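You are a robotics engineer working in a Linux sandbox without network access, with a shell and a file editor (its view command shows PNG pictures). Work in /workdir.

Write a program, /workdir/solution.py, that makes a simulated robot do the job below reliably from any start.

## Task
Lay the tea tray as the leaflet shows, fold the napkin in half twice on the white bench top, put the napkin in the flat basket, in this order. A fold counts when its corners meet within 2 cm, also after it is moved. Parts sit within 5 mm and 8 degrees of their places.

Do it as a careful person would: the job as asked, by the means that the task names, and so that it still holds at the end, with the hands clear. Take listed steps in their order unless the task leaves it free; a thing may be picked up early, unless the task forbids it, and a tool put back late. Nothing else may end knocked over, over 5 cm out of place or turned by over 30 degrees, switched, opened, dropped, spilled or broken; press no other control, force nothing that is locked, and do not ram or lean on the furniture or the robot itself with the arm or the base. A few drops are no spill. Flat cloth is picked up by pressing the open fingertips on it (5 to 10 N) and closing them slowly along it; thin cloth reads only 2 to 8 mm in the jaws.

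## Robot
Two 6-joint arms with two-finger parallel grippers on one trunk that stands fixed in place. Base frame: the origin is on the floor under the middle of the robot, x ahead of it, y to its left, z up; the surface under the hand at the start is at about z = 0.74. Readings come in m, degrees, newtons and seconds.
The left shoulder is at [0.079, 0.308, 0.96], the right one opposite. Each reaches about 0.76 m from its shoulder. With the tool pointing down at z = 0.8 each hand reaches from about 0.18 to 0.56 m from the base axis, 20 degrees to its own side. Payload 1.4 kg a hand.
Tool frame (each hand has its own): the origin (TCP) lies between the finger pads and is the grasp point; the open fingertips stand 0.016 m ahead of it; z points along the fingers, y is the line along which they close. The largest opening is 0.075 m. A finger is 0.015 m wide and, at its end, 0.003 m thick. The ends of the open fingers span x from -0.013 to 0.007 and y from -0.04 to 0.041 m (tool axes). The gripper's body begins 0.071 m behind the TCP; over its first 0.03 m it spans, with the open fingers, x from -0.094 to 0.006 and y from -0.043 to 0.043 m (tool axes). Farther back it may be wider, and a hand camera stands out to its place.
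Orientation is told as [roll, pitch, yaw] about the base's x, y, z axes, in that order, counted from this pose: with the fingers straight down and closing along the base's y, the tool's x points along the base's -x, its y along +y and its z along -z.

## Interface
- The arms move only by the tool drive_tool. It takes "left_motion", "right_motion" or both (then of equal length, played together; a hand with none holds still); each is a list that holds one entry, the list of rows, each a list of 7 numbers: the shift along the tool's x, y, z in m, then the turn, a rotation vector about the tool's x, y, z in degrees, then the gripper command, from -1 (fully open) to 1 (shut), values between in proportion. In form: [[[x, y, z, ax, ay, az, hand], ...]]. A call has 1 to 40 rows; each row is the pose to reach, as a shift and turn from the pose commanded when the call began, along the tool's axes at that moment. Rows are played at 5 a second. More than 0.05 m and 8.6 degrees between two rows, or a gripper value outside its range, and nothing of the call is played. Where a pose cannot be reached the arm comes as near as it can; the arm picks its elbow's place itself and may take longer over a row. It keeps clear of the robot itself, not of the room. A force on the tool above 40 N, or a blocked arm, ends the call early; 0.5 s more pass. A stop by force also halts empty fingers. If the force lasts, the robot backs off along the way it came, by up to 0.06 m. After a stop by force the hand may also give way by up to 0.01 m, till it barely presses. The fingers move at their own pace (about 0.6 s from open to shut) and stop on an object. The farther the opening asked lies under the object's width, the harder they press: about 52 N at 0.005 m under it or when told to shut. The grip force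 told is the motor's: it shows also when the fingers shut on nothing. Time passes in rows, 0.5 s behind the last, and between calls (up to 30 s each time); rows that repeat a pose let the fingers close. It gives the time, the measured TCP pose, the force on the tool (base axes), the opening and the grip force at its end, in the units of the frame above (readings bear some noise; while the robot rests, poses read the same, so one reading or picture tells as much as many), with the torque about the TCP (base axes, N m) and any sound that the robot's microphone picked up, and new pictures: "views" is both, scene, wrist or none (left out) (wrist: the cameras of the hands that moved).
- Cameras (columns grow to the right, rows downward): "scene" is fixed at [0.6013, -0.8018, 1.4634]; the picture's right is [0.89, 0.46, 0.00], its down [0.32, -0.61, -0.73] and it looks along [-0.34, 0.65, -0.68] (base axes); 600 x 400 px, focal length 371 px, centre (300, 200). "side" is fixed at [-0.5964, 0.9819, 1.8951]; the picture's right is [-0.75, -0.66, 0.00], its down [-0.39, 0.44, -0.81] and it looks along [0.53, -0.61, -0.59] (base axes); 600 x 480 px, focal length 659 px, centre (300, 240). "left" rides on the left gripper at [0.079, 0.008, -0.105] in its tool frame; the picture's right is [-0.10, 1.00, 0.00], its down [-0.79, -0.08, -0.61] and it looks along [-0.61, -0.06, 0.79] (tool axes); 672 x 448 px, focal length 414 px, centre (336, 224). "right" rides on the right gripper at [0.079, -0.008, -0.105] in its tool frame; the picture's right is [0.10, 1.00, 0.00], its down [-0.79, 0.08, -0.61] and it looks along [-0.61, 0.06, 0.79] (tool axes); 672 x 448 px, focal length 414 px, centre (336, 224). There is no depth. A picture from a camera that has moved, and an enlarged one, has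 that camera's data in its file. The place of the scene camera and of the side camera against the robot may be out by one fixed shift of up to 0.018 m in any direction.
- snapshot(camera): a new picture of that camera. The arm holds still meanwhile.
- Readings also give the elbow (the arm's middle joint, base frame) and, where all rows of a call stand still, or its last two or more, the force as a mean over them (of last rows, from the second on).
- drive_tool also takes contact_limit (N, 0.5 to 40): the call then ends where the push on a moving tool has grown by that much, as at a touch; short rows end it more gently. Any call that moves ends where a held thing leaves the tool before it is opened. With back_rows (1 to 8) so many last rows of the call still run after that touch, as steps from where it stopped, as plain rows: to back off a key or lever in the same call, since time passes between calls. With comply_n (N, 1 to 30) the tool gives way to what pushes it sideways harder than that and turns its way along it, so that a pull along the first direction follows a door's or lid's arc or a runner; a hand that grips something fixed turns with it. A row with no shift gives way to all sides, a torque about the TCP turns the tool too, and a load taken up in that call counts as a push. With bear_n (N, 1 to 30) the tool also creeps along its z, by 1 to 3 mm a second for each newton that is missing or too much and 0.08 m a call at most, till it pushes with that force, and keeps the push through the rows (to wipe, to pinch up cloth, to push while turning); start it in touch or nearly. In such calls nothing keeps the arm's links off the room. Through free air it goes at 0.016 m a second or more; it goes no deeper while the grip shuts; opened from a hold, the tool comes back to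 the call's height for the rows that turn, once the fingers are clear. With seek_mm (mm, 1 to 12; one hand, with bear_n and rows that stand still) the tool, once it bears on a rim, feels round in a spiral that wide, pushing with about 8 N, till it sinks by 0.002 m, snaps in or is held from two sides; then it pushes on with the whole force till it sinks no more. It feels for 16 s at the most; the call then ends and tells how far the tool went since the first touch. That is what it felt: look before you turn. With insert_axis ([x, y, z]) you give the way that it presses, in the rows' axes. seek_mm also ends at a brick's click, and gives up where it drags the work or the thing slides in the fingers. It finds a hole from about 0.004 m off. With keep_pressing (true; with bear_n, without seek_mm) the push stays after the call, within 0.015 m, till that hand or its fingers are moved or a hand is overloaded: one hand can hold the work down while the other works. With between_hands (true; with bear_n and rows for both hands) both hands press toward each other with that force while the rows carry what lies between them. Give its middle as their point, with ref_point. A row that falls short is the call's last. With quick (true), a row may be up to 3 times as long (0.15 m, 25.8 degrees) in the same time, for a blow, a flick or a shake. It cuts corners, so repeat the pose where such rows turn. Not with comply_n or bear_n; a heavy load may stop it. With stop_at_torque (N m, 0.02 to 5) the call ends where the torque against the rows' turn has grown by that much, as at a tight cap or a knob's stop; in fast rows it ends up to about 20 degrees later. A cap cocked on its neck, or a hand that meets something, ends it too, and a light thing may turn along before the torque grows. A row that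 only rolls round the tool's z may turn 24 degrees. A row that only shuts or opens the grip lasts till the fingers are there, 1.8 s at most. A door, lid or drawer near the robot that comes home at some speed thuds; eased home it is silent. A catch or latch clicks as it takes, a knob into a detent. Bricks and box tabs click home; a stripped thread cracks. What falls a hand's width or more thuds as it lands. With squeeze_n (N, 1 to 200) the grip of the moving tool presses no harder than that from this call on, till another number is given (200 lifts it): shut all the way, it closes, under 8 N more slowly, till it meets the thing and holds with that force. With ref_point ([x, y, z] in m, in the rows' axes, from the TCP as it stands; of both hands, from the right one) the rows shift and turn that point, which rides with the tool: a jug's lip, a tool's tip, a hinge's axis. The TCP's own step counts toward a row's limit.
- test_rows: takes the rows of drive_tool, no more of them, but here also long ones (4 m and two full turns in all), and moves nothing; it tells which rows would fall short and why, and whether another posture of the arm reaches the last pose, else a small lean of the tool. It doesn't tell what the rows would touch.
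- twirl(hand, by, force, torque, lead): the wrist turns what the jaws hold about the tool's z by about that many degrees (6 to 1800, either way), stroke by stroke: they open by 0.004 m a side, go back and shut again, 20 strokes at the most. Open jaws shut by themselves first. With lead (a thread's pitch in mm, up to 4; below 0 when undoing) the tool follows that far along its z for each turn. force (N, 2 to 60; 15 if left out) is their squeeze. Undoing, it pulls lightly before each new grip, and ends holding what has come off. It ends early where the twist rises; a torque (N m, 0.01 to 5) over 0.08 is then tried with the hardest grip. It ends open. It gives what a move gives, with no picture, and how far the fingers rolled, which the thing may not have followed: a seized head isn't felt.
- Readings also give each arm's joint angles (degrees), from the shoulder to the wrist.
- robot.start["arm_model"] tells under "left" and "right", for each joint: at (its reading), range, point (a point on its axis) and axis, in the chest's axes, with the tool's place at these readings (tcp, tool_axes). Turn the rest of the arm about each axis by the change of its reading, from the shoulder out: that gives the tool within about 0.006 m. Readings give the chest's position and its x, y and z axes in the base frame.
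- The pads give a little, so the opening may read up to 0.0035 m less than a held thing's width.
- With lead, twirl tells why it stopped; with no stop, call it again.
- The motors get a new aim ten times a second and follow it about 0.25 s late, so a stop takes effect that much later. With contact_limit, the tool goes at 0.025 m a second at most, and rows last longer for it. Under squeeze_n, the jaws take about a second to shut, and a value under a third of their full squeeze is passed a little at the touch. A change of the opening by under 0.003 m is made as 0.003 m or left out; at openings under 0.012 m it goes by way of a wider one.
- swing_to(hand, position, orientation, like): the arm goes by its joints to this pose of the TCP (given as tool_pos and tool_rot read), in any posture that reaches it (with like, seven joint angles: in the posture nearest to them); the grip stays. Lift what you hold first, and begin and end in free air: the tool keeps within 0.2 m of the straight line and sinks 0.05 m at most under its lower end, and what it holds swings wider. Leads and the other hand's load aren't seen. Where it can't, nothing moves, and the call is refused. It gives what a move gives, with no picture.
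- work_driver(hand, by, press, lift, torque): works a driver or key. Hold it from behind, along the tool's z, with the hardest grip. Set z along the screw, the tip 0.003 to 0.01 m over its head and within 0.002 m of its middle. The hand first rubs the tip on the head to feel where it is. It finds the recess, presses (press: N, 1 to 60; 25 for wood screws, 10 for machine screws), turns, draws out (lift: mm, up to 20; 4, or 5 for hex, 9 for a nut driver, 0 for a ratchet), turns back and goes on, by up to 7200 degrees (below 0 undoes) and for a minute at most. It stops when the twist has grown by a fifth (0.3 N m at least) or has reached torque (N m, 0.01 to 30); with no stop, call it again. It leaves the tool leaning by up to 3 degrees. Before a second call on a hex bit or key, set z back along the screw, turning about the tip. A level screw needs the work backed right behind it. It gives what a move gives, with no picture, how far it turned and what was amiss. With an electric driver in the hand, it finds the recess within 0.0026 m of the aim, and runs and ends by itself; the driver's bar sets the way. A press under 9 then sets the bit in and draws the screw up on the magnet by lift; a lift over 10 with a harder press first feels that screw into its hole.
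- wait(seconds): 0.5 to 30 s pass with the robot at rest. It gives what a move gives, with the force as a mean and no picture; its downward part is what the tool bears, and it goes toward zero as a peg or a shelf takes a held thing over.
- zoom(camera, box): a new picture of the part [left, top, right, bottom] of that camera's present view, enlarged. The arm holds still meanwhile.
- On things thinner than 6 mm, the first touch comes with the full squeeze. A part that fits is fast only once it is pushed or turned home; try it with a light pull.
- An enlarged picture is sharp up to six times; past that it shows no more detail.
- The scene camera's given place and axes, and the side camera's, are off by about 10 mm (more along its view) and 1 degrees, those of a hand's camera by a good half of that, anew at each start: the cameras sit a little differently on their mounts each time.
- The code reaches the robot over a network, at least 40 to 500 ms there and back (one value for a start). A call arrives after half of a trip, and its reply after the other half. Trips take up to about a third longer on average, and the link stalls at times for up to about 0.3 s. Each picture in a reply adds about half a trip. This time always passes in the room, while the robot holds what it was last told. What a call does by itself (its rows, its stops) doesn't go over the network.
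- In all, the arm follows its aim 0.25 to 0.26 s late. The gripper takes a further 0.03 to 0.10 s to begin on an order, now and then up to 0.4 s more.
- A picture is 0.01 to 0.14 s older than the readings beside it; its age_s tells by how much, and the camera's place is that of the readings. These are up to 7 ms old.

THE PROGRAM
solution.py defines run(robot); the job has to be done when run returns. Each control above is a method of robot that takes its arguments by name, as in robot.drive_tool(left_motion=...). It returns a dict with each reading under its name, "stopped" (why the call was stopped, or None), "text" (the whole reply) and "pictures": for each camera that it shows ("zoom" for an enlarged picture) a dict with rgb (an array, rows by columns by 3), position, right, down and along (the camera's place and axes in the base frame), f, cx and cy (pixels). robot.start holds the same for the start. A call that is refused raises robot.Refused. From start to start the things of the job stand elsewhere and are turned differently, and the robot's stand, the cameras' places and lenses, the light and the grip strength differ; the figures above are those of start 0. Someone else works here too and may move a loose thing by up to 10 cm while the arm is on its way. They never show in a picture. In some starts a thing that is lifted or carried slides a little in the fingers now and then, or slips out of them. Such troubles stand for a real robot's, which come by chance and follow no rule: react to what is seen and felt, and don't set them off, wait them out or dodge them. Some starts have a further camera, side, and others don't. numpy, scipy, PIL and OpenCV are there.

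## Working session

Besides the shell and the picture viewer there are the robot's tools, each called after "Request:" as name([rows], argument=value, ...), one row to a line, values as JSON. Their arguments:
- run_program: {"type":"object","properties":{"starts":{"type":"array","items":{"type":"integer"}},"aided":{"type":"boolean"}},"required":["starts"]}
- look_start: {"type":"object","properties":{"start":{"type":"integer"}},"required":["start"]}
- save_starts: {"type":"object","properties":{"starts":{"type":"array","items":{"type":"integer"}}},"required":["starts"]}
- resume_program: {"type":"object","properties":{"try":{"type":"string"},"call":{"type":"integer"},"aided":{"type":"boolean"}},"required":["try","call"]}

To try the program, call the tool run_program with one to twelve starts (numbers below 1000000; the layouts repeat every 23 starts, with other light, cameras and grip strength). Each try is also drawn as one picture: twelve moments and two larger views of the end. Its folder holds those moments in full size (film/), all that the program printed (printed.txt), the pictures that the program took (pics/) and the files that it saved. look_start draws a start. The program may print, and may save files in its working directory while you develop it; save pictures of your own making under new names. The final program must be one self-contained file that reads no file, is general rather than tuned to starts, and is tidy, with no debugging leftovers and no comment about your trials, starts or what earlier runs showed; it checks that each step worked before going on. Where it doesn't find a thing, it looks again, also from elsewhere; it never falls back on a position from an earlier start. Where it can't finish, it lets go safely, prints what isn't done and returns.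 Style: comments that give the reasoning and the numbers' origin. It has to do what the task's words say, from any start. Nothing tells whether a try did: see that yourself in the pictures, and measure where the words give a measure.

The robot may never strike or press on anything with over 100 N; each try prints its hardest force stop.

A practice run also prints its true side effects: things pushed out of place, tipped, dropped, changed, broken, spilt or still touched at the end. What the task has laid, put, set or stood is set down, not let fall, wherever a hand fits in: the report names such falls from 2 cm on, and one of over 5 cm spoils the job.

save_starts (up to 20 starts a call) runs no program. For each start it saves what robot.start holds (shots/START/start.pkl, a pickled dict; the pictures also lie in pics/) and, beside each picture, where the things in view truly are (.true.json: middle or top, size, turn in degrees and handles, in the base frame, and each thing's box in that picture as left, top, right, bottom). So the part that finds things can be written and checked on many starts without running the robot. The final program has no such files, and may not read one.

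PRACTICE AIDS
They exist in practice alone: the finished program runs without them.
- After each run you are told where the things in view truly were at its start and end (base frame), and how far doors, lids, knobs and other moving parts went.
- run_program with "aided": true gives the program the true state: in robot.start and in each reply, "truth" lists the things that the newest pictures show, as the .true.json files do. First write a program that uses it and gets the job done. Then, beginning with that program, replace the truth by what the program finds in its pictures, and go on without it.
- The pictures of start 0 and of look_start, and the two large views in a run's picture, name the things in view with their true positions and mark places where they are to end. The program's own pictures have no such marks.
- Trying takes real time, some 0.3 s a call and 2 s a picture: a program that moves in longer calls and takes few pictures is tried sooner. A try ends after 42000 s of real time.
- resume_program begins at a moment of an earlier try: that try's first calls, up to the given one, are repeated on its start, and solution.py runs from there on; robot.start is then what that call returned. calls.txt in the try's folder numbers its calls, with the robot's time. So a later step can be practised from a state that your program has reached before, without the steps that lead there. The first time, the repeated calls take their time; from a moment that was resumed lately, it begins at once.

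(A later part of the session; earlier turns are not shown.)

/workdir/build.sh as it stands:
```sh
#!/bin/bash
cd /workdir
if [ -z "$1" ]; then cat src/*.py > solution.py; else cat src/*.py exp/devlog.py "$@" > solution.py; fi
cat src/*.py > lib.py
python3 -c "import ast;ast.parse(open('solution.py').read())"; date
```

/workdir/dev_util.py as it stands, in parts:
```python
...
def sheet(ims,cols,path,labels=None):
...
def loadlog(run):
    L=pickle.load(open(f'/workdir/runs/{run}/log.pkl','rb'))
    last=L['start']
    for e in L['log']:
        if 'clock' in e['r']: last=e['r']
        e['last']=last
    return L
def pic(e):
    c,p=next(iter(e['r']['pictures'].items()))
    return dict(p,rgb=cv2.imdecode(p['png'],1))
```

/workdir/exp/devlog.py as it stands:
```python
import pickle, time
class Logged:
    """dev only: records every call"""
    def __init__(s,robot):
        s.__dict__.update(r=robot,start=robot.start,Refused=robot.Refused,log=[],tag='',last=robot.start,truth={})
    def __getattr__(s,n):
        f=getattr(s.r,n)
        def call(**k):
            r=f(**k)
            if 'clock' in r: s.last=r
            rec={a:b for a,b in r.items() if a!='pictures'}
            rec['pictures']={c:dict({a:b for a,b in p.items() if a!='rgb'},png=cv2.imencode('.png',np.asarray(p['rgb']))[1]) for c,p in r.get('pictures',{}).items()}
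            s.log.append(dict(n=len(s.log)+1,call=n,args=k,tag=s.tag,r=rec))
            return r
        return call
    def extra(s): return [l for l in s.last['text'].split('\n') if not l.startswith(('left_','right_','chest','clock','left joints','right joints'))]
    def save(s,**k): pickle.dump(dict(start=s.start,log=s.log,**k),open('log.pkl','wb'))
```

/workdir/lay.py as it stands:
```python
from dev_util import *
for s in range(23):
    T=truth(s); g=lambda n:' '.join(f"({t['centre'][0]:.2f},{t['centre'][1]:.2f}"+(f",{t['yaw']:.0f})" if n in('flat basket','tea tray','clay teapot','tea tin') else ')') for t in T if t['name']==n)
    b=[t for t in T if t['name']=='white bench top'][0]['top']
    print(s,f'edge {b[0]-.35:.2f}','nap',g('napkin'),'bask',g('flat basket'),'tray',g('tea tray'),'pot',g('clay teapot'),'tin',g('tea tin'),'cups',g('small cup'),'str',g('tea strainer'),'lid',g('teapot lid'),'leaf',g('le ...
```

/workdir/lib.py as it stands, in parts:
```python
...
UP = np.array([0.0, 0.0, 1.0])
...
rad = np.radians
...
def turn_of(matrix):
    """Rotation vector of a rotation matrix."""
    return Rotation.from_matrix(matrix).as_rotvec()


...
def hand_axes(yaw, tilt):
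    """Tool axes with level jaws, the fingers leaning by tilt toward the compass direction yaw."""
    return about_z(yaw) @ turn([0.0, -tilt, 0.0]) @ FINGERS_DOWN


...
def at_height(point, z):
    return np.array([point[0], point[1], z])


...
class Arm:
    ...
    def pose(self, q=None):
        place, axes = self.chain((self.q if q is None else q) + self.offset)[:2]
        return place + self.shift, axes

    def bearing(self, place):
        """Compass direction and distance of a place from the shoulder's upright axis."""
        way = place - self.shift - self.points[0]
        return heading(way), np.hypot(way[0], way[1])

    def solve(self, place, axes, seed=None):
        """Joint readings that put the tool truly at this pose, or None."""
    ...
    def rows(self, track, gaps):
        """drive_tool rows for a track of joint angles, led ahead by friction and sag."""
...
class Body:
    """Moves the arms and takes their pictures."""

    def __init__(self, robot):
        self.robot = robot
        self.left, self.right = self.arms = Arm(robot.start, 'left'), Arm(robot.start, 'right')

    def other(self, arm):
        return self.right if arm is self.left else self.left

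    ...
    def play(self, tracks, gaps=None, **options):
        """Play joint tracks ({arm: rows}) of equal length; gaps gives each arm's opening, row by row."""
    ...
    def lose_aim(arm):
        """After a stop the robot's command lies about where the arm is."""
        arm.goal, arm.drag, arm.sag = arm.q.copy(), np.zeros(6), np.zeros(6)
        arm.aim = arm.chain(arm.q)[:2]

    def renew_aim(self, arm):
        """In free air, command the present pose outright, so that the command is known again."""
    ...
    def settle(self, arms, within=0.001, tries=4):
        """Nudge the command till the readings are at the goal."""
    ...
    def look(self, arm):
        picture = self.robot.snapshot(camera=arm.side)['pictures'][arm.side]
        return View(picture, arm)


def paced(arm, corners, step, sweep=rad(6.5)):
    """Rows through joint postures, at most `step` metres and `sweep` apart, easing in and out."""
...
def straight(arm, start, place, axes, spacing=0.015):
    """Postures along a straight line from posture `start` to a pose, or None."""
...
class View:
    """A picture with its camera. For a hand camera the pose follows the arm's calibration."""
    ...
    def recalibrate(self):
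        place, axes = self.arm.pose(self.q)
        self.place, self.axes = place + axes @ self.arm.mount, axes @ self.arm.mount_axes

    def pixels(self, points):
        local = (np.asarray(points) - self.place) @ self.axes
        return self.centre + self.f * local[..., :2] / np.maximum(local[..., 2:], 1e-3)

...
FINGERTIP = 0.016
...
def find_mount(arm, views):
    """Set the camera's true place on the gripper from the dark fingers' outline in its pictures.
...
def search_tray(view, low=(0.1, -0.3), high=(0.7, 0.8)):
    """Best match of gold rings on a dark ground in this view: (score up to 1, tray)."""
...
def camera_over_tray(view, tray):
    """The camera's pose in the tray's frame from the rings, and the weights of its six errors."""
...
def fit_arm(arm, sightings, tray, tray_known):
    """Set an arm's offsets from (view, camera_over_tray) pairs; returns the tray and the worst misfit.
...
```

View /workdir/v/a.png

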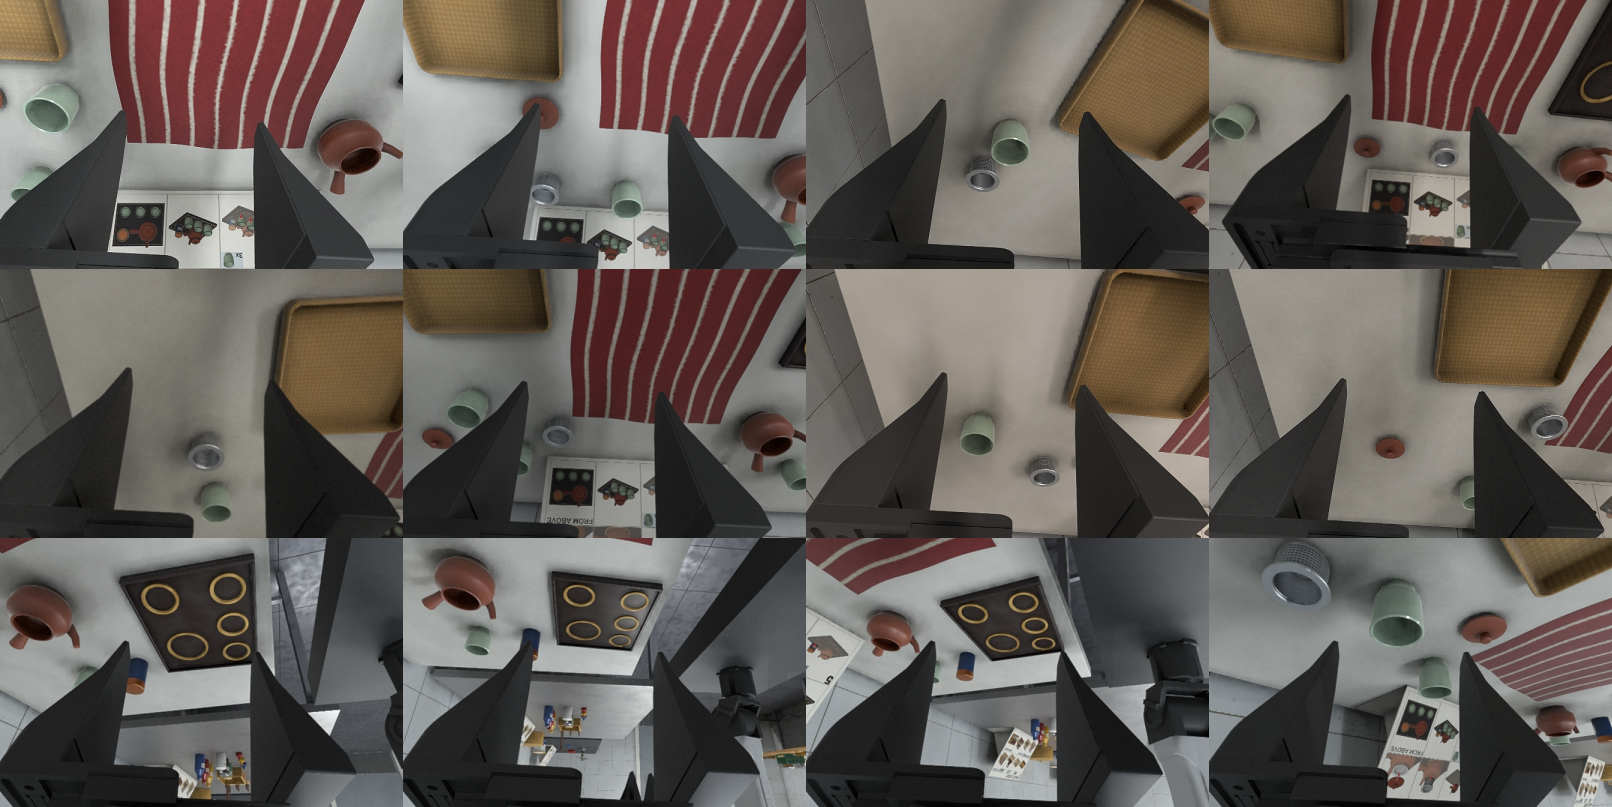

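```bash
cd /workdir
cat > exp/common.py <<'EOF'
import os
def look_pose(arm,target,yaw,tilt,dist,aim=rad(24)):
    R=hand_axes(yaw,tilt); ray=R@np.array([-np.sin(aim),-0.04*arm.sign,np.cos(aim)])
    return target-dist*ray-R@arm.mount,R
class X:
    def __init__(s,robot):
        s.robot=Logged(robot); s.B=Body(s.robot); s.L,s.R=s.B.arms
        print(os.getcwd()); s.T=robot.start['truth']
        for a in s.B.arms: s.B.renew_aim(a)
    def get(s,n): return [np.array(t['centre']) for t in s.T if t['name']==n]
    def go(s,arm,p,Rr,gap=None):
        q=arm.solve(np.array(p,float),Rr)
        if q is None: return False
        ok=s.B.play({arm:paced(arm,[arm.goal,q],0.04)},None if gap is None else {arm:gap})
        if not ok: print('stop',s.robot.extra()); s.B.renew_aim(arm)
        return True
    def line(s,arm,p,Rr,step=.02,gap=None,**k):
        tr=straight(arm,arm.goal,np.array(p,float),Rr)
        if tr is None: print('no line',p); return False
        ok=s.B.play({arm:paced(arm,tr,step)},None if gap is None else {arm:gap},**k)
        if not ok: print('stop',s.robot.extra())
        return ok
    def park(s,a): return s.go(a,[.22,.55*a.sign,1.05],hand_axes(.9*a.sign,.3))
    def calibrate(s,extra=False):
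        tray0=s.get('tea tray')[0]; tray=None; s.robot.tag='cal'
        for arm,poses in ((s.L,[(0,0,.34),(-70,0,.33),(70,0,.33),(0,15,.40),(-40,15,.36),(40,15,.36)]),(s.R,[(70,20,.45),(40,15,.45),(110,20,.45),(90,30,.55),(60,30,.55),(90,10,.4),(120,30,.55)])):
            s.park(s.B.other(arm)); V=[]
            for yaw,tilt,d in poses:
                if len(V)<4 and s.go(arm,*look_pose(arm,tray0,rad(yaw),rad(tilt),d)): V.append(s.B.look(arm))
            W=[]
            if arm is s.R and extra:
                for n in('flat basket','napkin'):
                    s.robot.tag=n; c=s.get(n)[0]; az=arm.bearing(c)[0]
                    for yaw,tilt,d in [(0,0,.36),(-70,0,.33),(70,0,.33),(0,18,.42),(-40,15,.36),(40,15,.36)]:
                        if s.go(arm,*look_pose(arm,c,az+rad(yaw),rad(tilt),d+(.06 if n=='napkin' else 0))): W.append(s.B.look(arm))
            find_mount(arm,V+W); S=[]
            for v in V:
                v.recalibrate(); v.__dict__.pop('clear',0)
                sc,t=search_tray(v)
                try: S.append((v,camera_over_tray(v,t))); tr=t
                except Trouble as x: print(x,sc)
            tray,err=fit_arm(arm,S,tray or tr,tray is not None)
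            print(arm.side,'CAL',repr([np.round(x,5).tolist() for x in(arm.offset,arm.shift,arm.mount,turn_of(arm.mount_axes))]),err.round(1))
        s.tray=tray
    def napkin(s,label=''):
        for t in s.robot.last.get('truth',[]):
            if t['name']=='napkin':
                print(label,{k:v for k,v in t.items() if k not in('name','box','corners')}); return np.array(t['own_corners'])
    def shot(s,tag,at=None,half=45):
        s.robot.tag=tag; v=View(s.robot.start['pictures']['scene'])
        u=v.pixels(at); r=s.robot.zoom(camera='scene',box=[int(u[0]-1.5*half),int(u[1]-half),int(u[0]+1.5*half),int(u[1]+half)])
        return r
EOF
cat > exp/d.py <<'EOF'
def run(robot):
    x=X(robot); B,L,R=x.B,x.L,x.R; robot=x.robot
    try:
        x.calibrate(extra=True)
        C=x.napkin('start')
        c=min(C,key=lambda c:c[0]+c[1])   # near right corner
        far=max(C,key=lambda c:c[0]-c[1])
        x.go(L,[.36,.12,.93],hand_axes(rad(-100),rad(35)))
        for name,c0,inset,gap,yaw in (('A',c,(.012,.022),.03,0),('B',far,(-.012,.004),.04,0),('C',(c+far)/2,(0,.03),.02,0)):
            p=at_height(c0+[*inset,0],.742+FINGERTIP); Rr=hand_axes(rad(yaw),rad(15 if name=='B' else 0))
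            x.go(R,p+.05*UP,Rr,gap); B.settle([R]); x.line(R,p+.004*UP,Rr,.015)
            robot.tag=name; B.look(R)
            B.play({R:[R.goal]*8},bear_n=7); print(name,'pressed',R.pose()[0].round(4),R.force,robot.extra()[:3])
            g=np.r_[np.arange(gap-.004,0,-.004),0,0,0]
            B.play({R:[R.goal]*len(g)},{R:g},bear_n=7); print(name,'shut',R.pose()[0].round(4),R.gap,R.force,robot.extra()[:3])
            B.look(R); x.shot(name,p,30); B.lose_aim(R)
            x.line(R,p+.06*UP,Rr,.015); B.look(R); x.shot(name,p+.03*UP,30); print(name,'lifted',R.pose()[0].round(4),R.gap); B.renew_aim(R); x.napkin(name)
            x.line(R,p+.006*UP,Rr,.015); B.play({R:[R.goal]*3},{R:gap}); x.line(R,p+.10*UP,Rr,.02);  B.look(R); x.shot(name,p,30); B.renew_aim(R); x.napkin(name+' released')
    finally: robot.save()
EOF
./build.sh exp/common.py exp/d.py
```

```text
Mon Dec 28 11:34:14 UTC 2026
```

Request:
run_program(starts=[0,3,16], aided=true)

```text
start 0: the program ran to its end; ended at 176 s after 104 calls; force stops 0; side effects: none; picture: runs/009_start0/film.png
truly, at the start (base frame, m): tea tray middle [0.309, 0.223, 0.748], turned -93.0 degrees; clay teapot middle [0.52, 0.067, 0.773], turned 4.0 degrees; tea tin middle [0.429, 0.404, 0.774], turned 87.0 degrees; small cup middle [0.576, 0.263, 0.768], turned -158.0 degrees; small cup middle [0.442, -0.382, 0.768], turned 43.0 degrees; small cup middle [0.611, -0.466, 0.768], turned 127.0 degrees; tea strainer middle [0.559, -0.351, 0.758], turned 93.0 degrees; teapot lid middle [0.441, -0.494, 0.753], turned -67.0 degrees; napkin middle [0.384, -0.151, 0.74], its own corners [[0.229, 0.008, 0.742], [0.226, -0.295, 0.741], [0.53, -0.303, 0.741], [0.532, -0.001, 0.741]], 100% lying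 open; white bench top top [0.528, -0.15, 0.74], turned -90.0 degrees; napkin basket top [0.283, -0.45, 0.744], turned -91.0 degrees; flat basket middle [0.283, -0.45, 0.754], turned -91.0 degrees; leaflet middle [0.743, -0.137, 0.873], turned -89.0 degrees
truly, at the end (base frame, m): tea tray middle [0.309, 0.223, 0.748], turned -93.0 degrees; clay teapot middle [0.52, 0.067, 0.773], turned 4.0 degrees; tea tin middle [0.429, 0.404, 0.774], turned 87.0 degrees; small cup middle [0.576, 0.263, 0.768], turned -158.0 degrees; small cup middle [0.442, -0.382, 0.768], turned 43.0 degrees; small cup middle [0.611, -0.466, 0.768], turned 127.0 degrees; tea strainer middle [0.559, -0.351, 0.758], turned 93.0 degrees; teapot lid middle [0.441, -0.494, 0.753], turned -67.0 degrees; napkin middle [0.414, -0.178, 0.741], its own corners [[0.255, -0.026, 0.742], [0.268, -0.324, 0.741], [0.548, -0.31, 0.755], [0.559, -0.027, 0.741]], 100% lying open; white bench top top [0.528, -0.15, 0.74], turned -90.0 degrees; napkin basket top [0.283, -0.45, 0.744], turned -91.0 degrees; flat basket middle [0.283, -0.45, 0.754], turned -91.0 degrees; leaflet middle [0.743, -0.137, 0.873], turned -89.0 degrees
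/workdir/runs/009_start0
left CAL [[1e-05, -0.00577, -0.00113, -0.05068, 0.00456, 0.04678], [-0.01273, 0.00132, -0.00322], [0.08627, 0.00395, -0.10847], [-0.50185, -0.53796, 1.60285]] [0.3 0.8 0.7 0.6]
right CAL [[-0.00559, 0.00109, 0.00048, -0.01519, -0.00521, 0.03945], [-0.00469, -0.00342, -0.00308], [0.0831, -0.00254, -0.1023], [-0.52849, -0.48219, 1.41511]] [0.5 0.8 1.1 0.8]
start {'centre': [0.384, -0.151, 0.74], 'top_z': 0.742, 'own_corners': [[0.229, 0.008, 0.742], [0.226, -0.295, 0.741], [0.53, -0.303, 0.741], [0.532, -0.001, 0.741]], 'lies_open': 1.0}
A pressed [ 0.2353 -0.2723  0.753 ] [-0.7  0.3  9.3] ["right hand out of reach, approached as far as the arm can: row 5 (row 5: the arm would meet the robot's body; short by 0.0 m and 0.0 degrees)"]
A shut [ 0.2349 -0.2724  0.753 ] 0.026 [-2.4 -0.3  8.6] ["right hand out of reach, approached as far as the arm can: row 1 (row 1: the arm would meet the robot's body; short by 0.0 m and 0.0 degrees)"]
A lifted [ 0.2357 -0.2735  0.8128] 0.0
A {'centre': [0.381, -0.153, 0.74], 'top_z': 0.743, 'own_corners': [[0.224, 0.002, 0.742], [0.227, -0.293, 0.741], [0.527, -0.305, 0.741], [0.528, -0.002, 0.741]], 'lies_open': 1.0}
A released {'centre': [0.381, -0.153, 0.74], 'top_z': 0.743, 'own_corners': [[0.224, 0.002, 0.742], [0.227, -0.293, 0.741], [0.527, -0.305, 0.741], [0.528, -0.002, 0.741]], 'lies_open': 1.0}
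B pressed [ 0.521  -0.2997  0.7526] [-8.5  0.8  6. ] []
B shut [ 0.537  -0.2985  0.7521] 0.0016 [-5.9  0.3  8.8] []
B lifted [ 0.5074 -0.2999  0.7881] 0.0016
B {'centre': [0.41, -0.177, 0.745], 'top_z': 0.793, 'own_corners': [[0.255, -0.024, 0.742], [0.268, -0.324, 0.741], [0.522, -0.297, 0.776], [0.56, -0.034, 0.741]], 'lies_open': 0.96}
B released {'centre': [0.414, -0.177, 0.741], 'top_z': 0.757, 'own_corners': [[0.255, -0.024, 0.742], [0.268, -0.323, 0.741], [0.545, -0.314, 0.751], [0.559, -0.027, 0.741]], 'lies_open': 1.0}
C pressed [ 0.3765 -0.2692  0.752 ] [-1.8  0.   8. ] []
C shut [ 0.3764 -0.2709  0.7517] 0.0 [-1.1  0.4 10.5] []
C lifted [ 0.3734 -0.2679  0.8002] 0.0
C {'centre': [0.414, -0.178, 0.741], 'top_z': 0.756, 'own_corners': [[0.255, -0.026, 0.742], [0.268, -0.324, 0.741], [0.548, -0.31, 0.755], [0.559, -0.027, 0.741]], 'lies_open': 1.0}
C released {'centre': [0.414, -0.178, 0.741], 'top_z': 0.756, 'own_corners': [[0.255, -0.026, 0.742], [0.268, -0.324, 0.741], [0.548, -0.31, 0.755], [0.559, -0.027, 0.741]], 'lies_open': 1.0}

start 3: the program ran to its end; ended at 158 s after 101 calls; force stops 0; side effects: none; picture: runs/009_start3/film.png
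truly, at the start (base frame, m): tea tray middle [0.308, 0.285, 0.748], turned -87.0 degrees; clay teapot middle [0.518, 0.174, 0.773], turned -8.0 degrees; tea tin middle [0.483, 0.429, 0.774], turned -46.0 degrees; small cup middle [0.51, 0.334, 0.768], turned 88.0 degrees; small cup middle [0.603, -0.551, 0.768], turned 37.0 degrees; small cup middle [0.594, -0.178, 0.768], turned -115.0 degrees; tea strainer middle [0.605, -0.001, 0.758], turned 159.0 degrees; teapot lid middle [0.538, -0.457, 0.753], turned -6.0 degrees; napkin middle [0.384, -0.051, 0.74], its own corners [[0.229, 0.108, 0.742], [0.226, -0.195, 0.741], [0.53, -0.203, 0.741], [0.532, 0.099, 0.741]], 100% lying open; white bench top top [0.528, -0.05, 0.74], turned -90.0 degrees; napkin basket top [0.35, -0.37, 0.744], turned 13.0 degrees; flat basket middle [0.35, -0.37, 0.754], turned 13.0 degrees
truly, at the end (base frame, m): tea tray middle [0.308, 0.285, 0.748], turned -87.0 degrees; clay teapot middle [0.518, 0.174, 0.773], turned -8.0 degrees; tea tin middle [0.483, 0.429, 0.774], turned -46.0 degrees; small cup middle [0.51, 0.334, 0.768], turned 88.0 degrees; small cup middle [0.603, -0.551, 0.768], turned 37.0 degrees; small cup middle [0.602, -0.178, 0.768], turned -115.0 degrees; tea strainer middle [0.605, -0.001, 0.758], turned 159.0 degrees; teapot lid middle [0.538, -0.457, 0.753], turned -6.0 degrees; napkin middle [0.396, -0.069, 0.74], its own corners [[0.245, 0.093, 0.742], [0.243, -0.204, 0.742], [0.529, -0.221, 0.741], [0.549, 0.075, 0.741]], 100% lying open; white bench top top [0.528, -0.05, 0.74], turned -90.0 degrees; flat basket middle [0.35, -0.37, 0.754], turned 13.0 degrees; leaflet middle [0.761, -0.014, 0.873], turned -91.0 degrees
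/workdir/runs/009_start3
left CAL [[-1e-05, -0.00459, -0.00168, 0.01003, -0.02028, -0.00588], [0.00194, 0.00312, -0.00399], [0.08384, 0.00927, -0.1067], [-0.50049, -0.54453, 1.60695]] [0.3 0.8 0.8 0.9]
right CAL [[-0.00367, 0.0028, 0.00045, -0.04888, 0.01358, -0.02339], [-0.01618, 0.00434, -0.00062], [0.08125, -0.00876, -0.10584], [-0.53076, -0.47506, 1.41354]] [0.6 0.8 0.8]
start {'centre': [0.384, -0.051, 0.74], 'top_z': 0.742, 'own_corners': [[0.229, 0.108, 0.742], [0.226, -0.195, 0.741], [0.53, -0.203, 0.741], [0.532, 0.099, 0.741]], 'lies_open': 1.0}
A pressed [ 0.2389 -0.172   0.7538] [-2.1 -1.1  8.6] []
A shut [ 0.2391 -0.1732  0.7539] 0.0251 [-0.4 -1.  11.3] ["right hand out of reach, approached as far as the arm can: row 1 (row 1: the arm would meet the robot's body; short by 0.0 m and 0.0 degrees)"]
A lifted [ 0.2348 -0.1741  0.8091] 0.0
A {'centre': [0.383, -0.051, 0.74], 'top_z': 0.743, 'own_corners': [[0.228, 0.107, 0.742], [0.228, -0.186, 0.742], [0.527, -0.204, 0.741], [0.532, 0.098, 0.741]], 'lies_open': 1.0}
A released {'centre': [0.383, -0.051, 0.74], 'top_z': 0.743, 'own_corners': [[0.228, 0.107, 0.742], [0.228, -0.186, 0.742], [0.527, -0.204, 0.741], [0.532, 0.098, 0.741]], 'lies_open': 1.0}
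B pressed [ 0.522  -0.198   0.7531] [-6.8 -0.8  5.9] []
B shut [ 0.5381 -0.1929  0.7529] 0.0015 [-4.3 -0.5  9.7] []
B lifted [ 0.5059 -0.2016  0.7879] 0.0015
B {'centre': [0.395, -0.069, 0.743], 'top_z': 0.786, 'own_corners': [[0.245, 0.092, 0.742], [0.243, -0.205, 0.742], [0.505, -0.202, 0.783], [0.549, 0.072, 0.741]], 'lies_open': 1.0}
B released {'centre': [0.396, -0.069, 0.741], 'top_z': 0.749, 'own_corners': [[0.245, 0.092, 0.742], [0.243, -0.205, 0.742], [0.528, -0.221, 0.741], [0.549, 0.074, 0.741]], 'lies_open': 1.0}
C pressed [ 0.3772 -0.1703  0.7529] [0.4 0.7 7.5] []
C shut [ 0.377  -0.1714  0.7527] 0.0 [-0.2  1.   9.1] []
C lifted [ 0.3722 -0.1719  0.7977] 0.0
C {'centre': [0.396, -0.069, 0.74], 'top_z': 0.744, 'own_corners': [[0.245, 0.093, 0.742], [0.243, -0.204, 0.742], [0.529, -0.221, 0.741], [0.549, 0.075, 0.741]], 'lies_open': 1.0}
C released {'centre': [0.396, -0.069, 0.74], 'top_z': 0.744, 'own_corners': [[0.245, 0.093, 0.742], [0.243, -0.204, 0.742], [0.529, -0.221, 0.741], [0.549, 0.075, 0.741]], 'lies_open': 1.0}

start 16: the program ran to its end; ended at 150 s after 97 calls; force stops 0; side effects: none; picture: runs/009_start16/film.png
truly, at the start (base frame, m): tea tray middle [0.301, 0.243, 0.748], turned -93.0 degrees; clay teapot middle [0.504, 0.232, 0.773], turned -14.0 degrees; tea tin middle [0.486, 0.484, 0.774], turned 78.0 degrees; small cup middle [0.471, 0.403, 0.768], turned 0.0 degrees; small cup middle [0.513, -0.262, 0.768], turned -95.0 degrees; small cup middle [0.579, -0.177, 0.768], turned 157.0 degrees; tea strainer middle [0.474, -0.385, 0.758], turned -111.0 degrees; teapot lid middle [0.582, -0.354, 0.753], turned 156.0 degrees; napkin middle [0.384, -0.051, 0.74], its own corners [[0.229, 0.108, 0.742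], [0.226, -0.195, 0.741], [0.53, -0.203, 0.741], [0.532, 0.099, 0.741]], 100% lying open; white bench top top [0.528, -0.05, 0.74], turned -90.0 degrees; napkin basket top [0.287, -0.361, 0.744], turned -91.0 degrees; flat basket middle [0.287, -0.361, 0.754], turned -91.0 degrees; leaflet middle [0.767, -0.05, 0.873], turned -90.0 degrees
truly, at the end (base frame, m): tea tray middle [0.301, 0.243, 0.748], turned -93.0 degrees; clay teapot middle [0.504, 0.232, 0.773], turned -14.0 degrees; tea tin middle [0.486, 0.484, 0.774], turned 78.0 degrees; small cup middle [0.471, 0.403, 0.768], turned 0.0 degrees; small cup middle [0.513, -0.264, 0.768], turned -95.0 degrees; small cup middle [0.599, -0.181, 0.768], turned 160.0 degrees; tea strainer middle [0.474, -0.385, 0.758], turned -111.0 degrees; teapot lid middle [0.582, -0.354, 0.753], turned 156.0 degrees; napkin middle [0.396, -0.058, 0.74], its own corners [[0.233, 0.091, 0.742], [0.25, -0.209, 0.741], [0.547, -0.202, 0.741], [0.537, 0.097, 0.741]], 100% lying open; white bench top top [0.528, -0.05, 0.74], turned -90.0 degrees; napkin basket top [0.287, -0.361, 0.744], turned -91.0 degrees; flat basket middle [0.287, -0.361, 0.754], turned -91.0 degrees; leaflet middle [0.767, -0.05, 0.873], turned -90.0 degrees
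ns/009_start16
left CAL [[-2e-05, -0.00675, -0.00195, 0.03252, -0.02033, -0.0288], [0.00727, 0.00211, -0.00568], [0.07678, 0.00584, -0.10484], [-0.49204, -0.54096, 1.60245]] [0.3 1.  0.7 0.8]
right CAL [[-0.00199, 0.00313, 0.00022, 0.02335, 0.02072, -0.0119], [0.00057, 0.00304, -0.00235], [0.07636, -0.00896, -0.09787], [-0.52944, -0.48196, 1.40851]] [0.7 0.7 0.8]
start {'centre': [0.384, -0.051, 0.74], 'top_z': 0.742, 'own_corners': [[0.229, 0.108, 0.742], [0.226, -0.195, 0.741], [0.53, -0.203, 0.741], [0.532, 0.099, 0.741]], 'lies_open': 1.0}
A pressed [ 0.2381 -0.1721  0.7548] [0.4 0.  2.5] ["right hand out of reach, approached as far as the arm can: row 3 (row 3: the arm would meet the robot's body; short by 0.0 m and 0.0 degrees)"]
A shut [ 0.238  -0.1722  0.7548] 0.0261 [ 0.9 -0.8  3.4] ["right hand out of reach, approached as far as the arm can: row 1 (row 1: the arm would meet the robot's body; short by 0.0 m and 0.0 degrees)"]
A lifted [ 0.2369 -0.1733  0.8145] 0.0
A {'centre': [0.383, -0.052, 0.74], 'top_z': 0.743, 'own_corners': [[0.226, 0.104, 0.742], [0.227, -0.193, 0.741], [0.529, -0.204, 0.741], [0.53, 0.099, 0.741]], 'lies_open': 1.0}
A released {'centre': [0.383, -0.052, 0.74], 'top_z': 0.743, 'own_corners': [[0.226, 0.104, 0.742], [0.227, -0.193, 0.741], [0.529, -0.204, 0.741], [0.53, 0.099, 0.741]], 'lies_open': 1.0}
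B pressed [ 0.5229 -0.1983  0.7539] [-5.  -0.9  6.1] []
B shut [ 0.534  -0.195   0.7555] 0.0117 [7.  1.2 0.9] ['stopped in row 7 (right hand): the held thing left the tool; the commanded pose is now the measured one']
B lifted [ 0.5162 -0.1987  0.8117] 0.0
B {'centre': [0.396, -0.059, 0.74], 'top_z': 0.742, 'own_corners': [[0.233, 0.091, 0.742], [0.249, -0.21, 0.741], [0.548, -0.2, 0.741], [0.537, 0.095, 0.741]], 'lies_open': 1.0}
B released {'centre': [0.396, -0.059, 0.74], 'top_z': 0.742, 'own_corners': [[0.233, 0.091, 0.742], [0.249, -0.21, 0.741], [0.548, -0.2, 0.741], [0.537, 0.095, 0.741]], 'lies_open': 1.0}
C pressed [ 0.3778 -0.1687  0.7536] [-1.4 -0.1  6.9] []
C shut [ 0.3782 -0.1678  0.7532] 0.0 [-1.  -0.2  9.8] []
C lifted [ 0.3755 -0.1709  0.798 ] 0.0
C {'centre': [0.396, -0.058, 0.74], 'top_z': 0.742, 'own_corners': [[0.233, 0.091, 0.742], [0.25, -0.209, 0.741], [0.547, -0.202, 0.741], [0.537, 0.097, 0.741]], 'lies_open': 1.0}
C released {'centre': [0.396, -0.058, 0.74], 'top_z': 0.742, 'own_corners': [[0.233, 0.091, 0.742], [0.25, -0.209, 0.741], [0.547, -0.202, 0.741], [0.537, 0.097, 0.741]], 'lies_open': 1.0}
```

```bash
cd /workdir && cat > show.py <<'EOF'
import sys
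from dev_util import *
run=sys.argv[1]; tags=sys.argv[2].split(','); cols=int(sys.argv[3]) if len(sys.argv)>3 else 4; sc=float(sys.argv[4]) if len(sys.argv)>4 else .6
L=loadlog(run); ims=[];lab=[]
for e in L['log']:
    if e['r'].get('pictures') and (tags==['*'] or any(e['tag'].startswith(t) for t in tags)):
        a=pic(e)['rgb']; 
        if e['args'].get('camera') in('left','right'): a=a[::-1,::-1]
        ims.append(cv2.resize(a,(int(672*sc),int(448*sc)),interpolation=cv2.INTER_AREA)); lab.append(f"{e['n']} {e['tag']}")
if len(sys.argv)>5: sl=slice(*map(int,sys.argv[5].split(':'))); ims=ims[sl]; lab=lab[sl]
sheet(ims,cols,'v/a.png',lab); print(len(ims))
EOF
python3 show.py 009_start0 A,B,C 4 .6
```

```text
21
```

View /workdir/v/a.png

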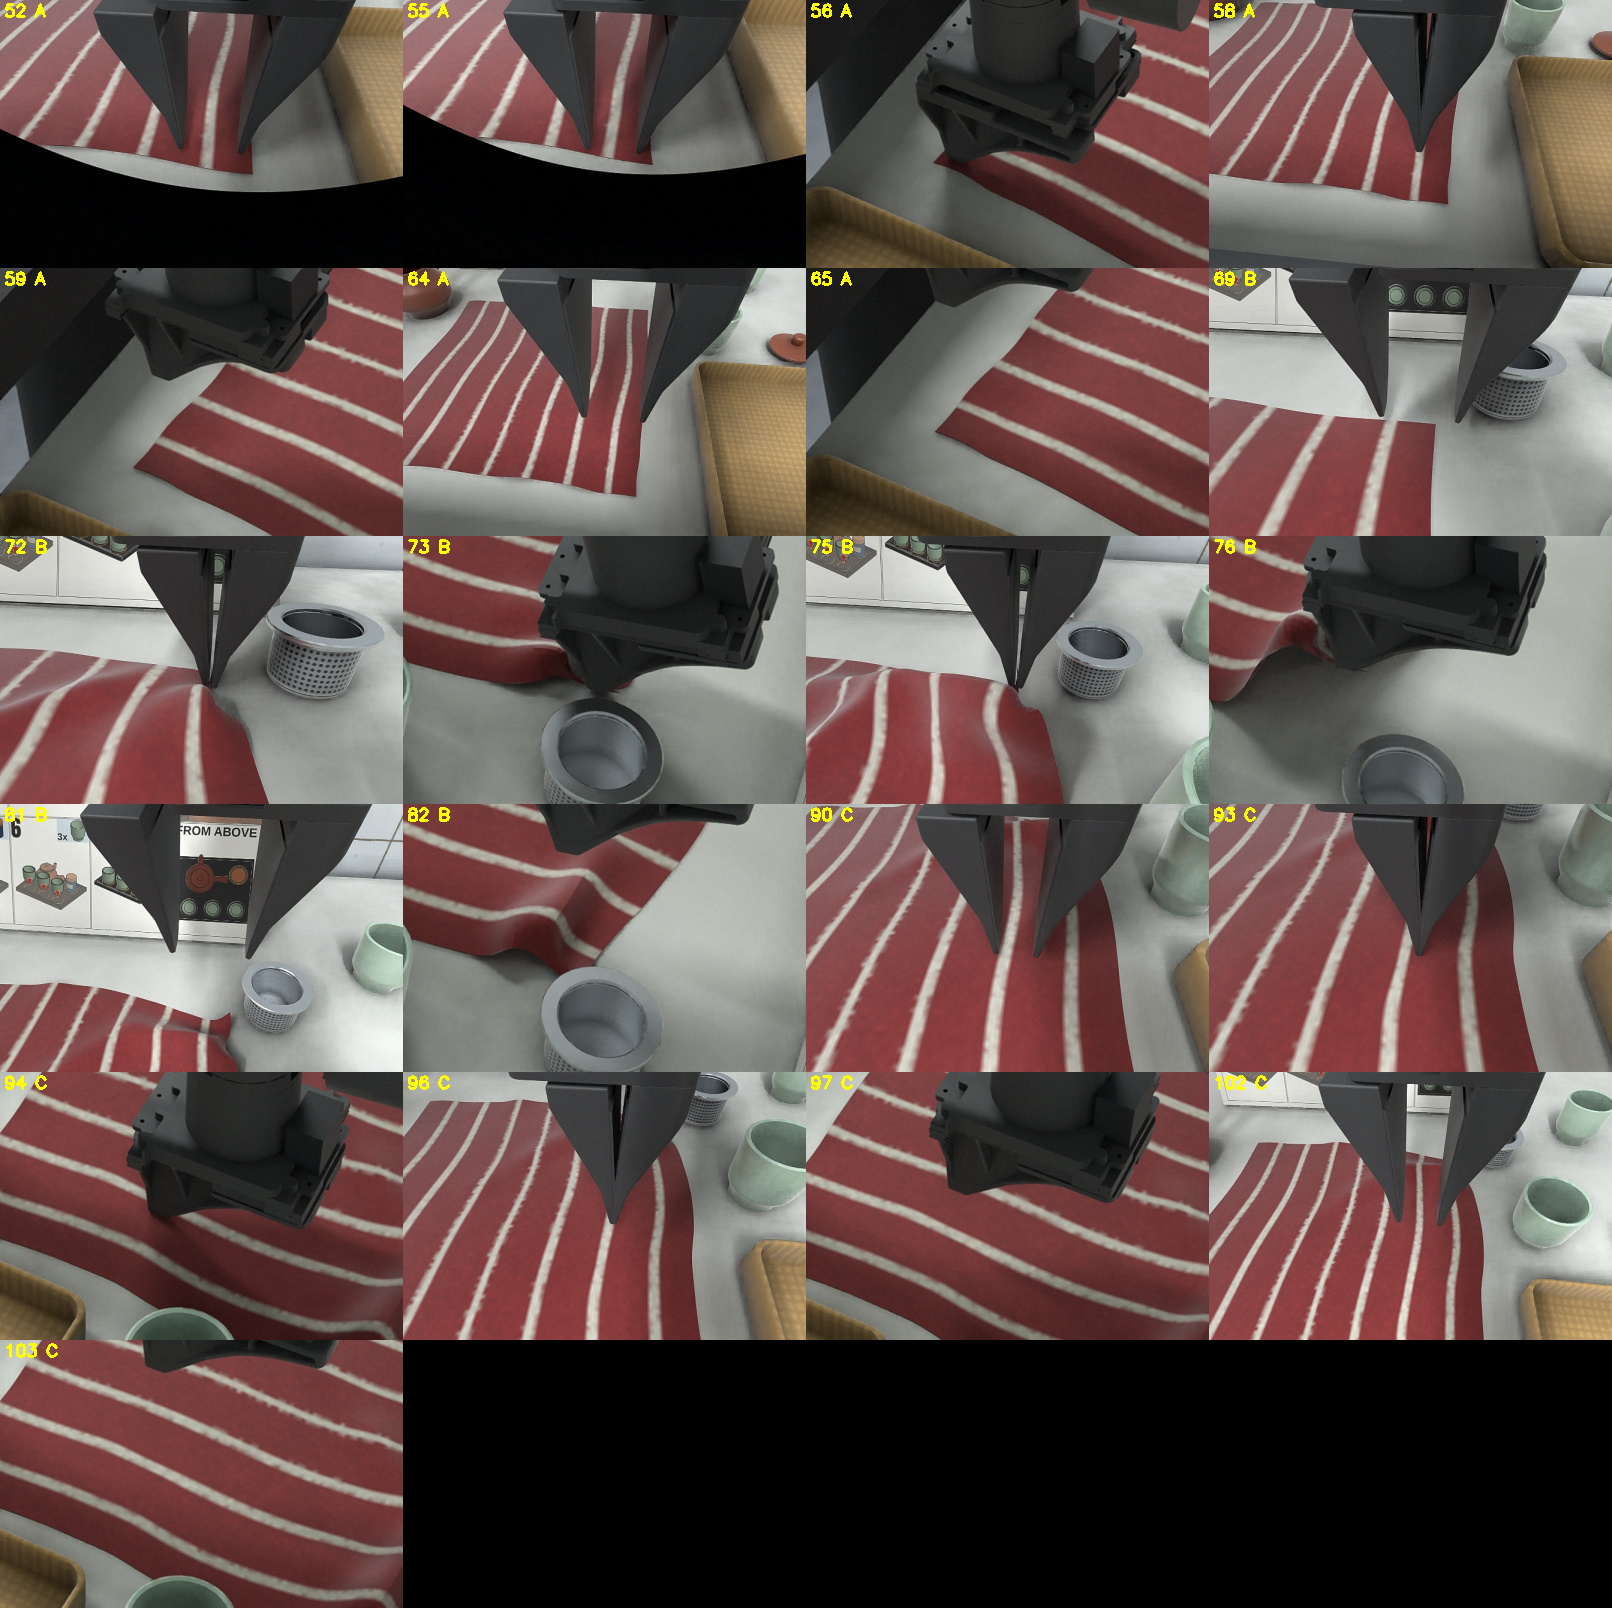

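```bash
cd /workdir && python3 -c "
from dev_util import *
L=loadlog('009_start0')
for e in L['log'][50:95]:
    if e['call']=='drive_tool':
        r=e['r']; rows=e['args'].get('right_motion',[[[0]*7]])[0]
        print(e['n'],e['tag'],r['clock'],len(rows),np.round(rows[-1],3),r['right_tool_pos'],r['right_force'],r['right_finger_gap'],r['right_gripper_force'],[k for k in e['args'] if 'motion' not in k])
print(L['log'][90]['r']['text'])
"; pip list 2>/dev/null | head -30; python3 show.py 009_start0 flat,nap 4 .6
```

```text
51 napkin 111.5 5 [ 0.002 -0.     0.047  0.038  0.388  0.001  0.2  ] [0.2381, -0.2708, 0.7659] [1.3, -0.8, 2.3] 0.0306 0.1 []
53 A 114.2 8 [0.  0.  0.  0.  0.  0.  0.2] [0.2368, -0.2709, 0.757] [-0.7, 0.3, 9.3] 0.0299 0.0 ['bear_n']
54 A 115.9 10 [0. 0. 0. 0. 0. 0. 1.] [0.2364, -0.271, 0.757] [-2.4, -0.3, 8.6] 0.026 0.0 ['bear_n']
57 A 118.7 6 [-0.005 -0.003 -0.069  0.497 -1.361 -0.13   1.   ] [0.2371, -0.2721, 0.8168] [0.2, -0.1, -2.0] 0.0 39.7 []
61 A 122.4 5 [ 0.001  0.001  0.052  0.081  0.42  -0.822  1.   ] [0.2373, -0.2721, 0.7681] [-1.1, 0.3, 2.5] 0.0 40.1 []
62 A 123.9 3 [0.  0.  0.  0.  0.  0.  0.2] [0.237, -0.2715, 0.7672] [0.7, 0.7, -0.1] 0.0299 0.1 []
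63 A 126.2 6 [-0.005 -0.    -0.101 -0.135 -1.554  0.009  0.2  ] [0.2398, -0.2712, 0.8621] [3.5, -0.6, -1.6] 0.0299 0.1 []
67 A 130.7 9 [ -0.281  -0.043   0.05    1.019 -15.092   0.506  -0.067] [0.5194, -0.2955, 0.8123] [-8.8, -0.2, -0.1] 0.04 0.0 []
68 A 132.6 5 [ 2.000e-02  1.000e-03  4.700e-02 -4.100e-02  1.099e+00 -1.600e-02
 -6.700e-02] [0.5188, -0.2962, 0.7668] [-0.1, 0.1, 2.7] 0.04 0.1 []
70 B 135.3 8 [ 0.     0.     0.     0.     0.     0.    -0.067] [0.5224, -0.2963, 0.756] [-8.5, 0.8, 6.0] 0.04 0.1 ['bear_n']
71 B 139.5 12 [0. 0. 0. 0. 0. 0. 1.] [0.5384, -0.295, 0.7554] [-5.9, 0.3, 8.8] 0.0016 52.1 ['bear_n']
74 B 142.3 6 [-0.006 -0.    -0.075  0.518  2.029 -0.487  1.   ] [0.5088, -0.2966, 0.7918] [0.7, 0.1, -2.7] 0.0016 52.7 []
78 B 145.6 3 [-1.000e-03  1.000e-03  3.200e-02 -7.320e-01 -2.720e+00  1.021e+00
  1.000e+00] [0.5203, -0.2957, 0.7686] [-0.1, -0.3, 2.4] 0.0016 52.2 []
79 B 147.2 3 [ 0.     0.     0.     0.     0.     0.    -0.067] [0.5191, -0.2958, 0.7668] [0.4, -0.2, 1.0] 0.0398 0.0 []
80 B 149.1 6 [-3.10e-02 -1.00e-03 -1.04e-01  3.60e-02 -1.56e+00  1.00e-03 -6.70e-02] [0.5178, -0.2957, 0.858] [-1.1, 0.8, -2.3] 0.0398 0.0 []
84 B 152.9 5 [ 1.4400e-01  3.7000e-02  1.0000e-02 -2.1300e-01  1.3933e+01  3.7000e-02
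  4.6700e-01] [0.3786, -0.265, 0.8104] [0.3, -0.5, -0.3] 0.0198 0.1 []
85 B 153.9 1 [-0.003 -0.004 -0.005  0.119 -0.314 -0.309  0.467] [0.3777, -0.2672, 0.8129] [3.2, 2.0, -2.1] 0.0198 0.1 []
86 B 154.9 1 [-0.003  0.001  0.001  0.012 -0.722  0.516  0.467] [0.3792, -0.2676, 0.813] [-1.5, 1.5, -1.4] 0.0198 0.1 []
87 B 155.9 1 [ 0.003  0.001  0.002 -0.026  0.426  0.013  0.467] [0.3824, -0.2671, 0.8122] [3.2, 1.5, -0.5] 0.0198 0.0 []
88 B 156.8 1 [ 0.005  0.    -0.    -0.027  1.016  0.008  0.467] [0.3802, -0.2672, 0.8125] [3.5, 1.0, -0.9] 0.0198 0.0 []
89 B 158.7 5 [ 0.003  0.     0.054  0.056  0.943 -0.008  0.467] [0.3779, -0.2667, 0.7656] [-2.0, -0.3, 1.9] 0.0198 0.2 []
91 C 161.5 8 [0.    0.    0.    0.    0.    0.    0.467] [0.3779, -0.2669, 0.7562] [-1.8, 0.0, 8.0] 0.0196 0.1 ['bear_n']
92 C 164.1 7 [0. 0. 0. 0. 0. 0. 1.] [0.3778, -0.2686, 0.7559] [-1.1, 0.4, 10.5] 0.0 40.5 ['bear_n']
95 C 166.9 6 [-0.004  0.003 -0.072 -0.695 -0.799 -0.917  1.   ] [0.3748, -0.2656, 0.8045] [-1.3, -0.4, -1.8] 0.0 40.2 []
clock: 161.5
left_tool_pos: [0.36, 0.1232, 0.9269]
left_tool_rot: [-2.8, -34.6, -100.9]
left_force: [-0.3, -0.7, 0.3]
left_mean force: [-0.06, 0.26, 0.47]
left_wrist_torque: [0.03, 0.03, 0.0]
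left_finger_gap: 0.075
left_gripper_force: 0.0
left_joint angles: [20.8, 15.4, 0.0, 100.3, 60.8, 55.5, -79.8]
left_elbow: [0.144, 0.2679, 1.215]
right_tool_pos: [0.3779, -0.2669, 0.7562]
right_tool_rot: [-0.4, 0.8, 2.4]
right_force: [-1.8, 0.0, 8.0]
right_mean force: [-0.7, -0.06, 5.74]
right_wrist_torque: [0.02, 0.01, 0.03]
right_finger_gap: 0.0196
right_gripper_force: 0.1
right_joint angles: [5.7, 38.0, 0.0, 108.8, 34.0, 90.4, 3.3]
right_elbow: [0.2421, -0.282, 1.1681]
right joints allow a turn about the tool's z of: [120.0, -120.0]
chest position: [-0.0001, 0.0001, 0.9599]
chest axes: [[1.0, 0.0, 0.0001], [0.0, 1.0, -0.0001], [-0.0001, 0.0001, 1.0]]
12
```

View /workdir/v/a.png

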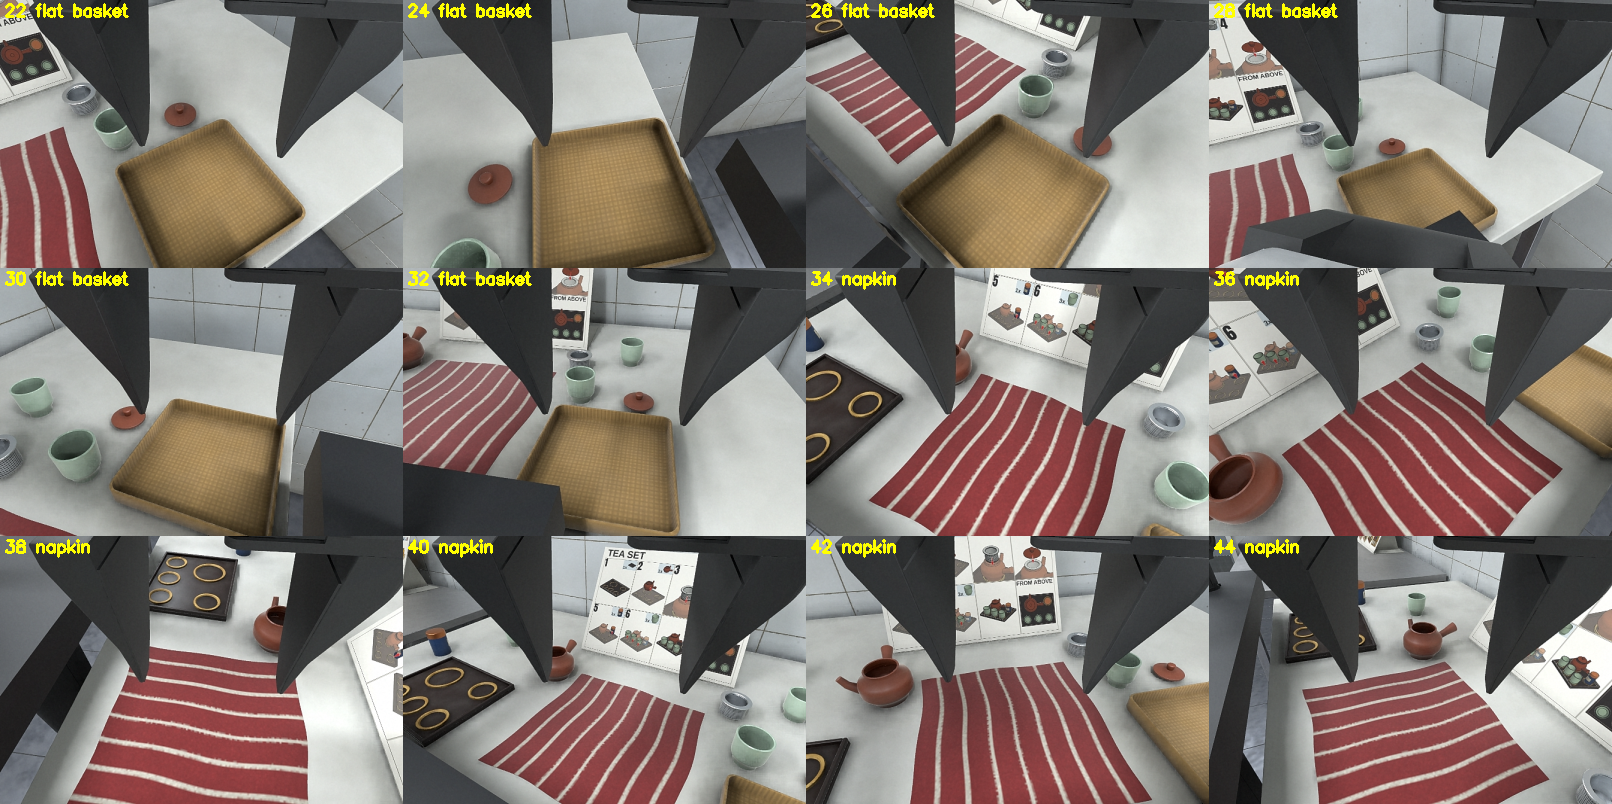

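```bash
cd /workdir && python3 -c "
from dev_util import *
L=loadlog('009_start0'); ims=[]
for n,(x,y) in ((22,(180,180)),(26,(140,180)),(30,(170,180)),(24,(190,180))):
    a=pic(L['log'][n-1])['rgb'][::-1,::-1]; ims.append(cv2.resize(a[y:y+268,x:x+380],None,fx=2,fy=2,interpolation=cv2.INTER_CUBIC))
sheet(ims,2,'v/a.png')
"
```

```text
(no output)
```

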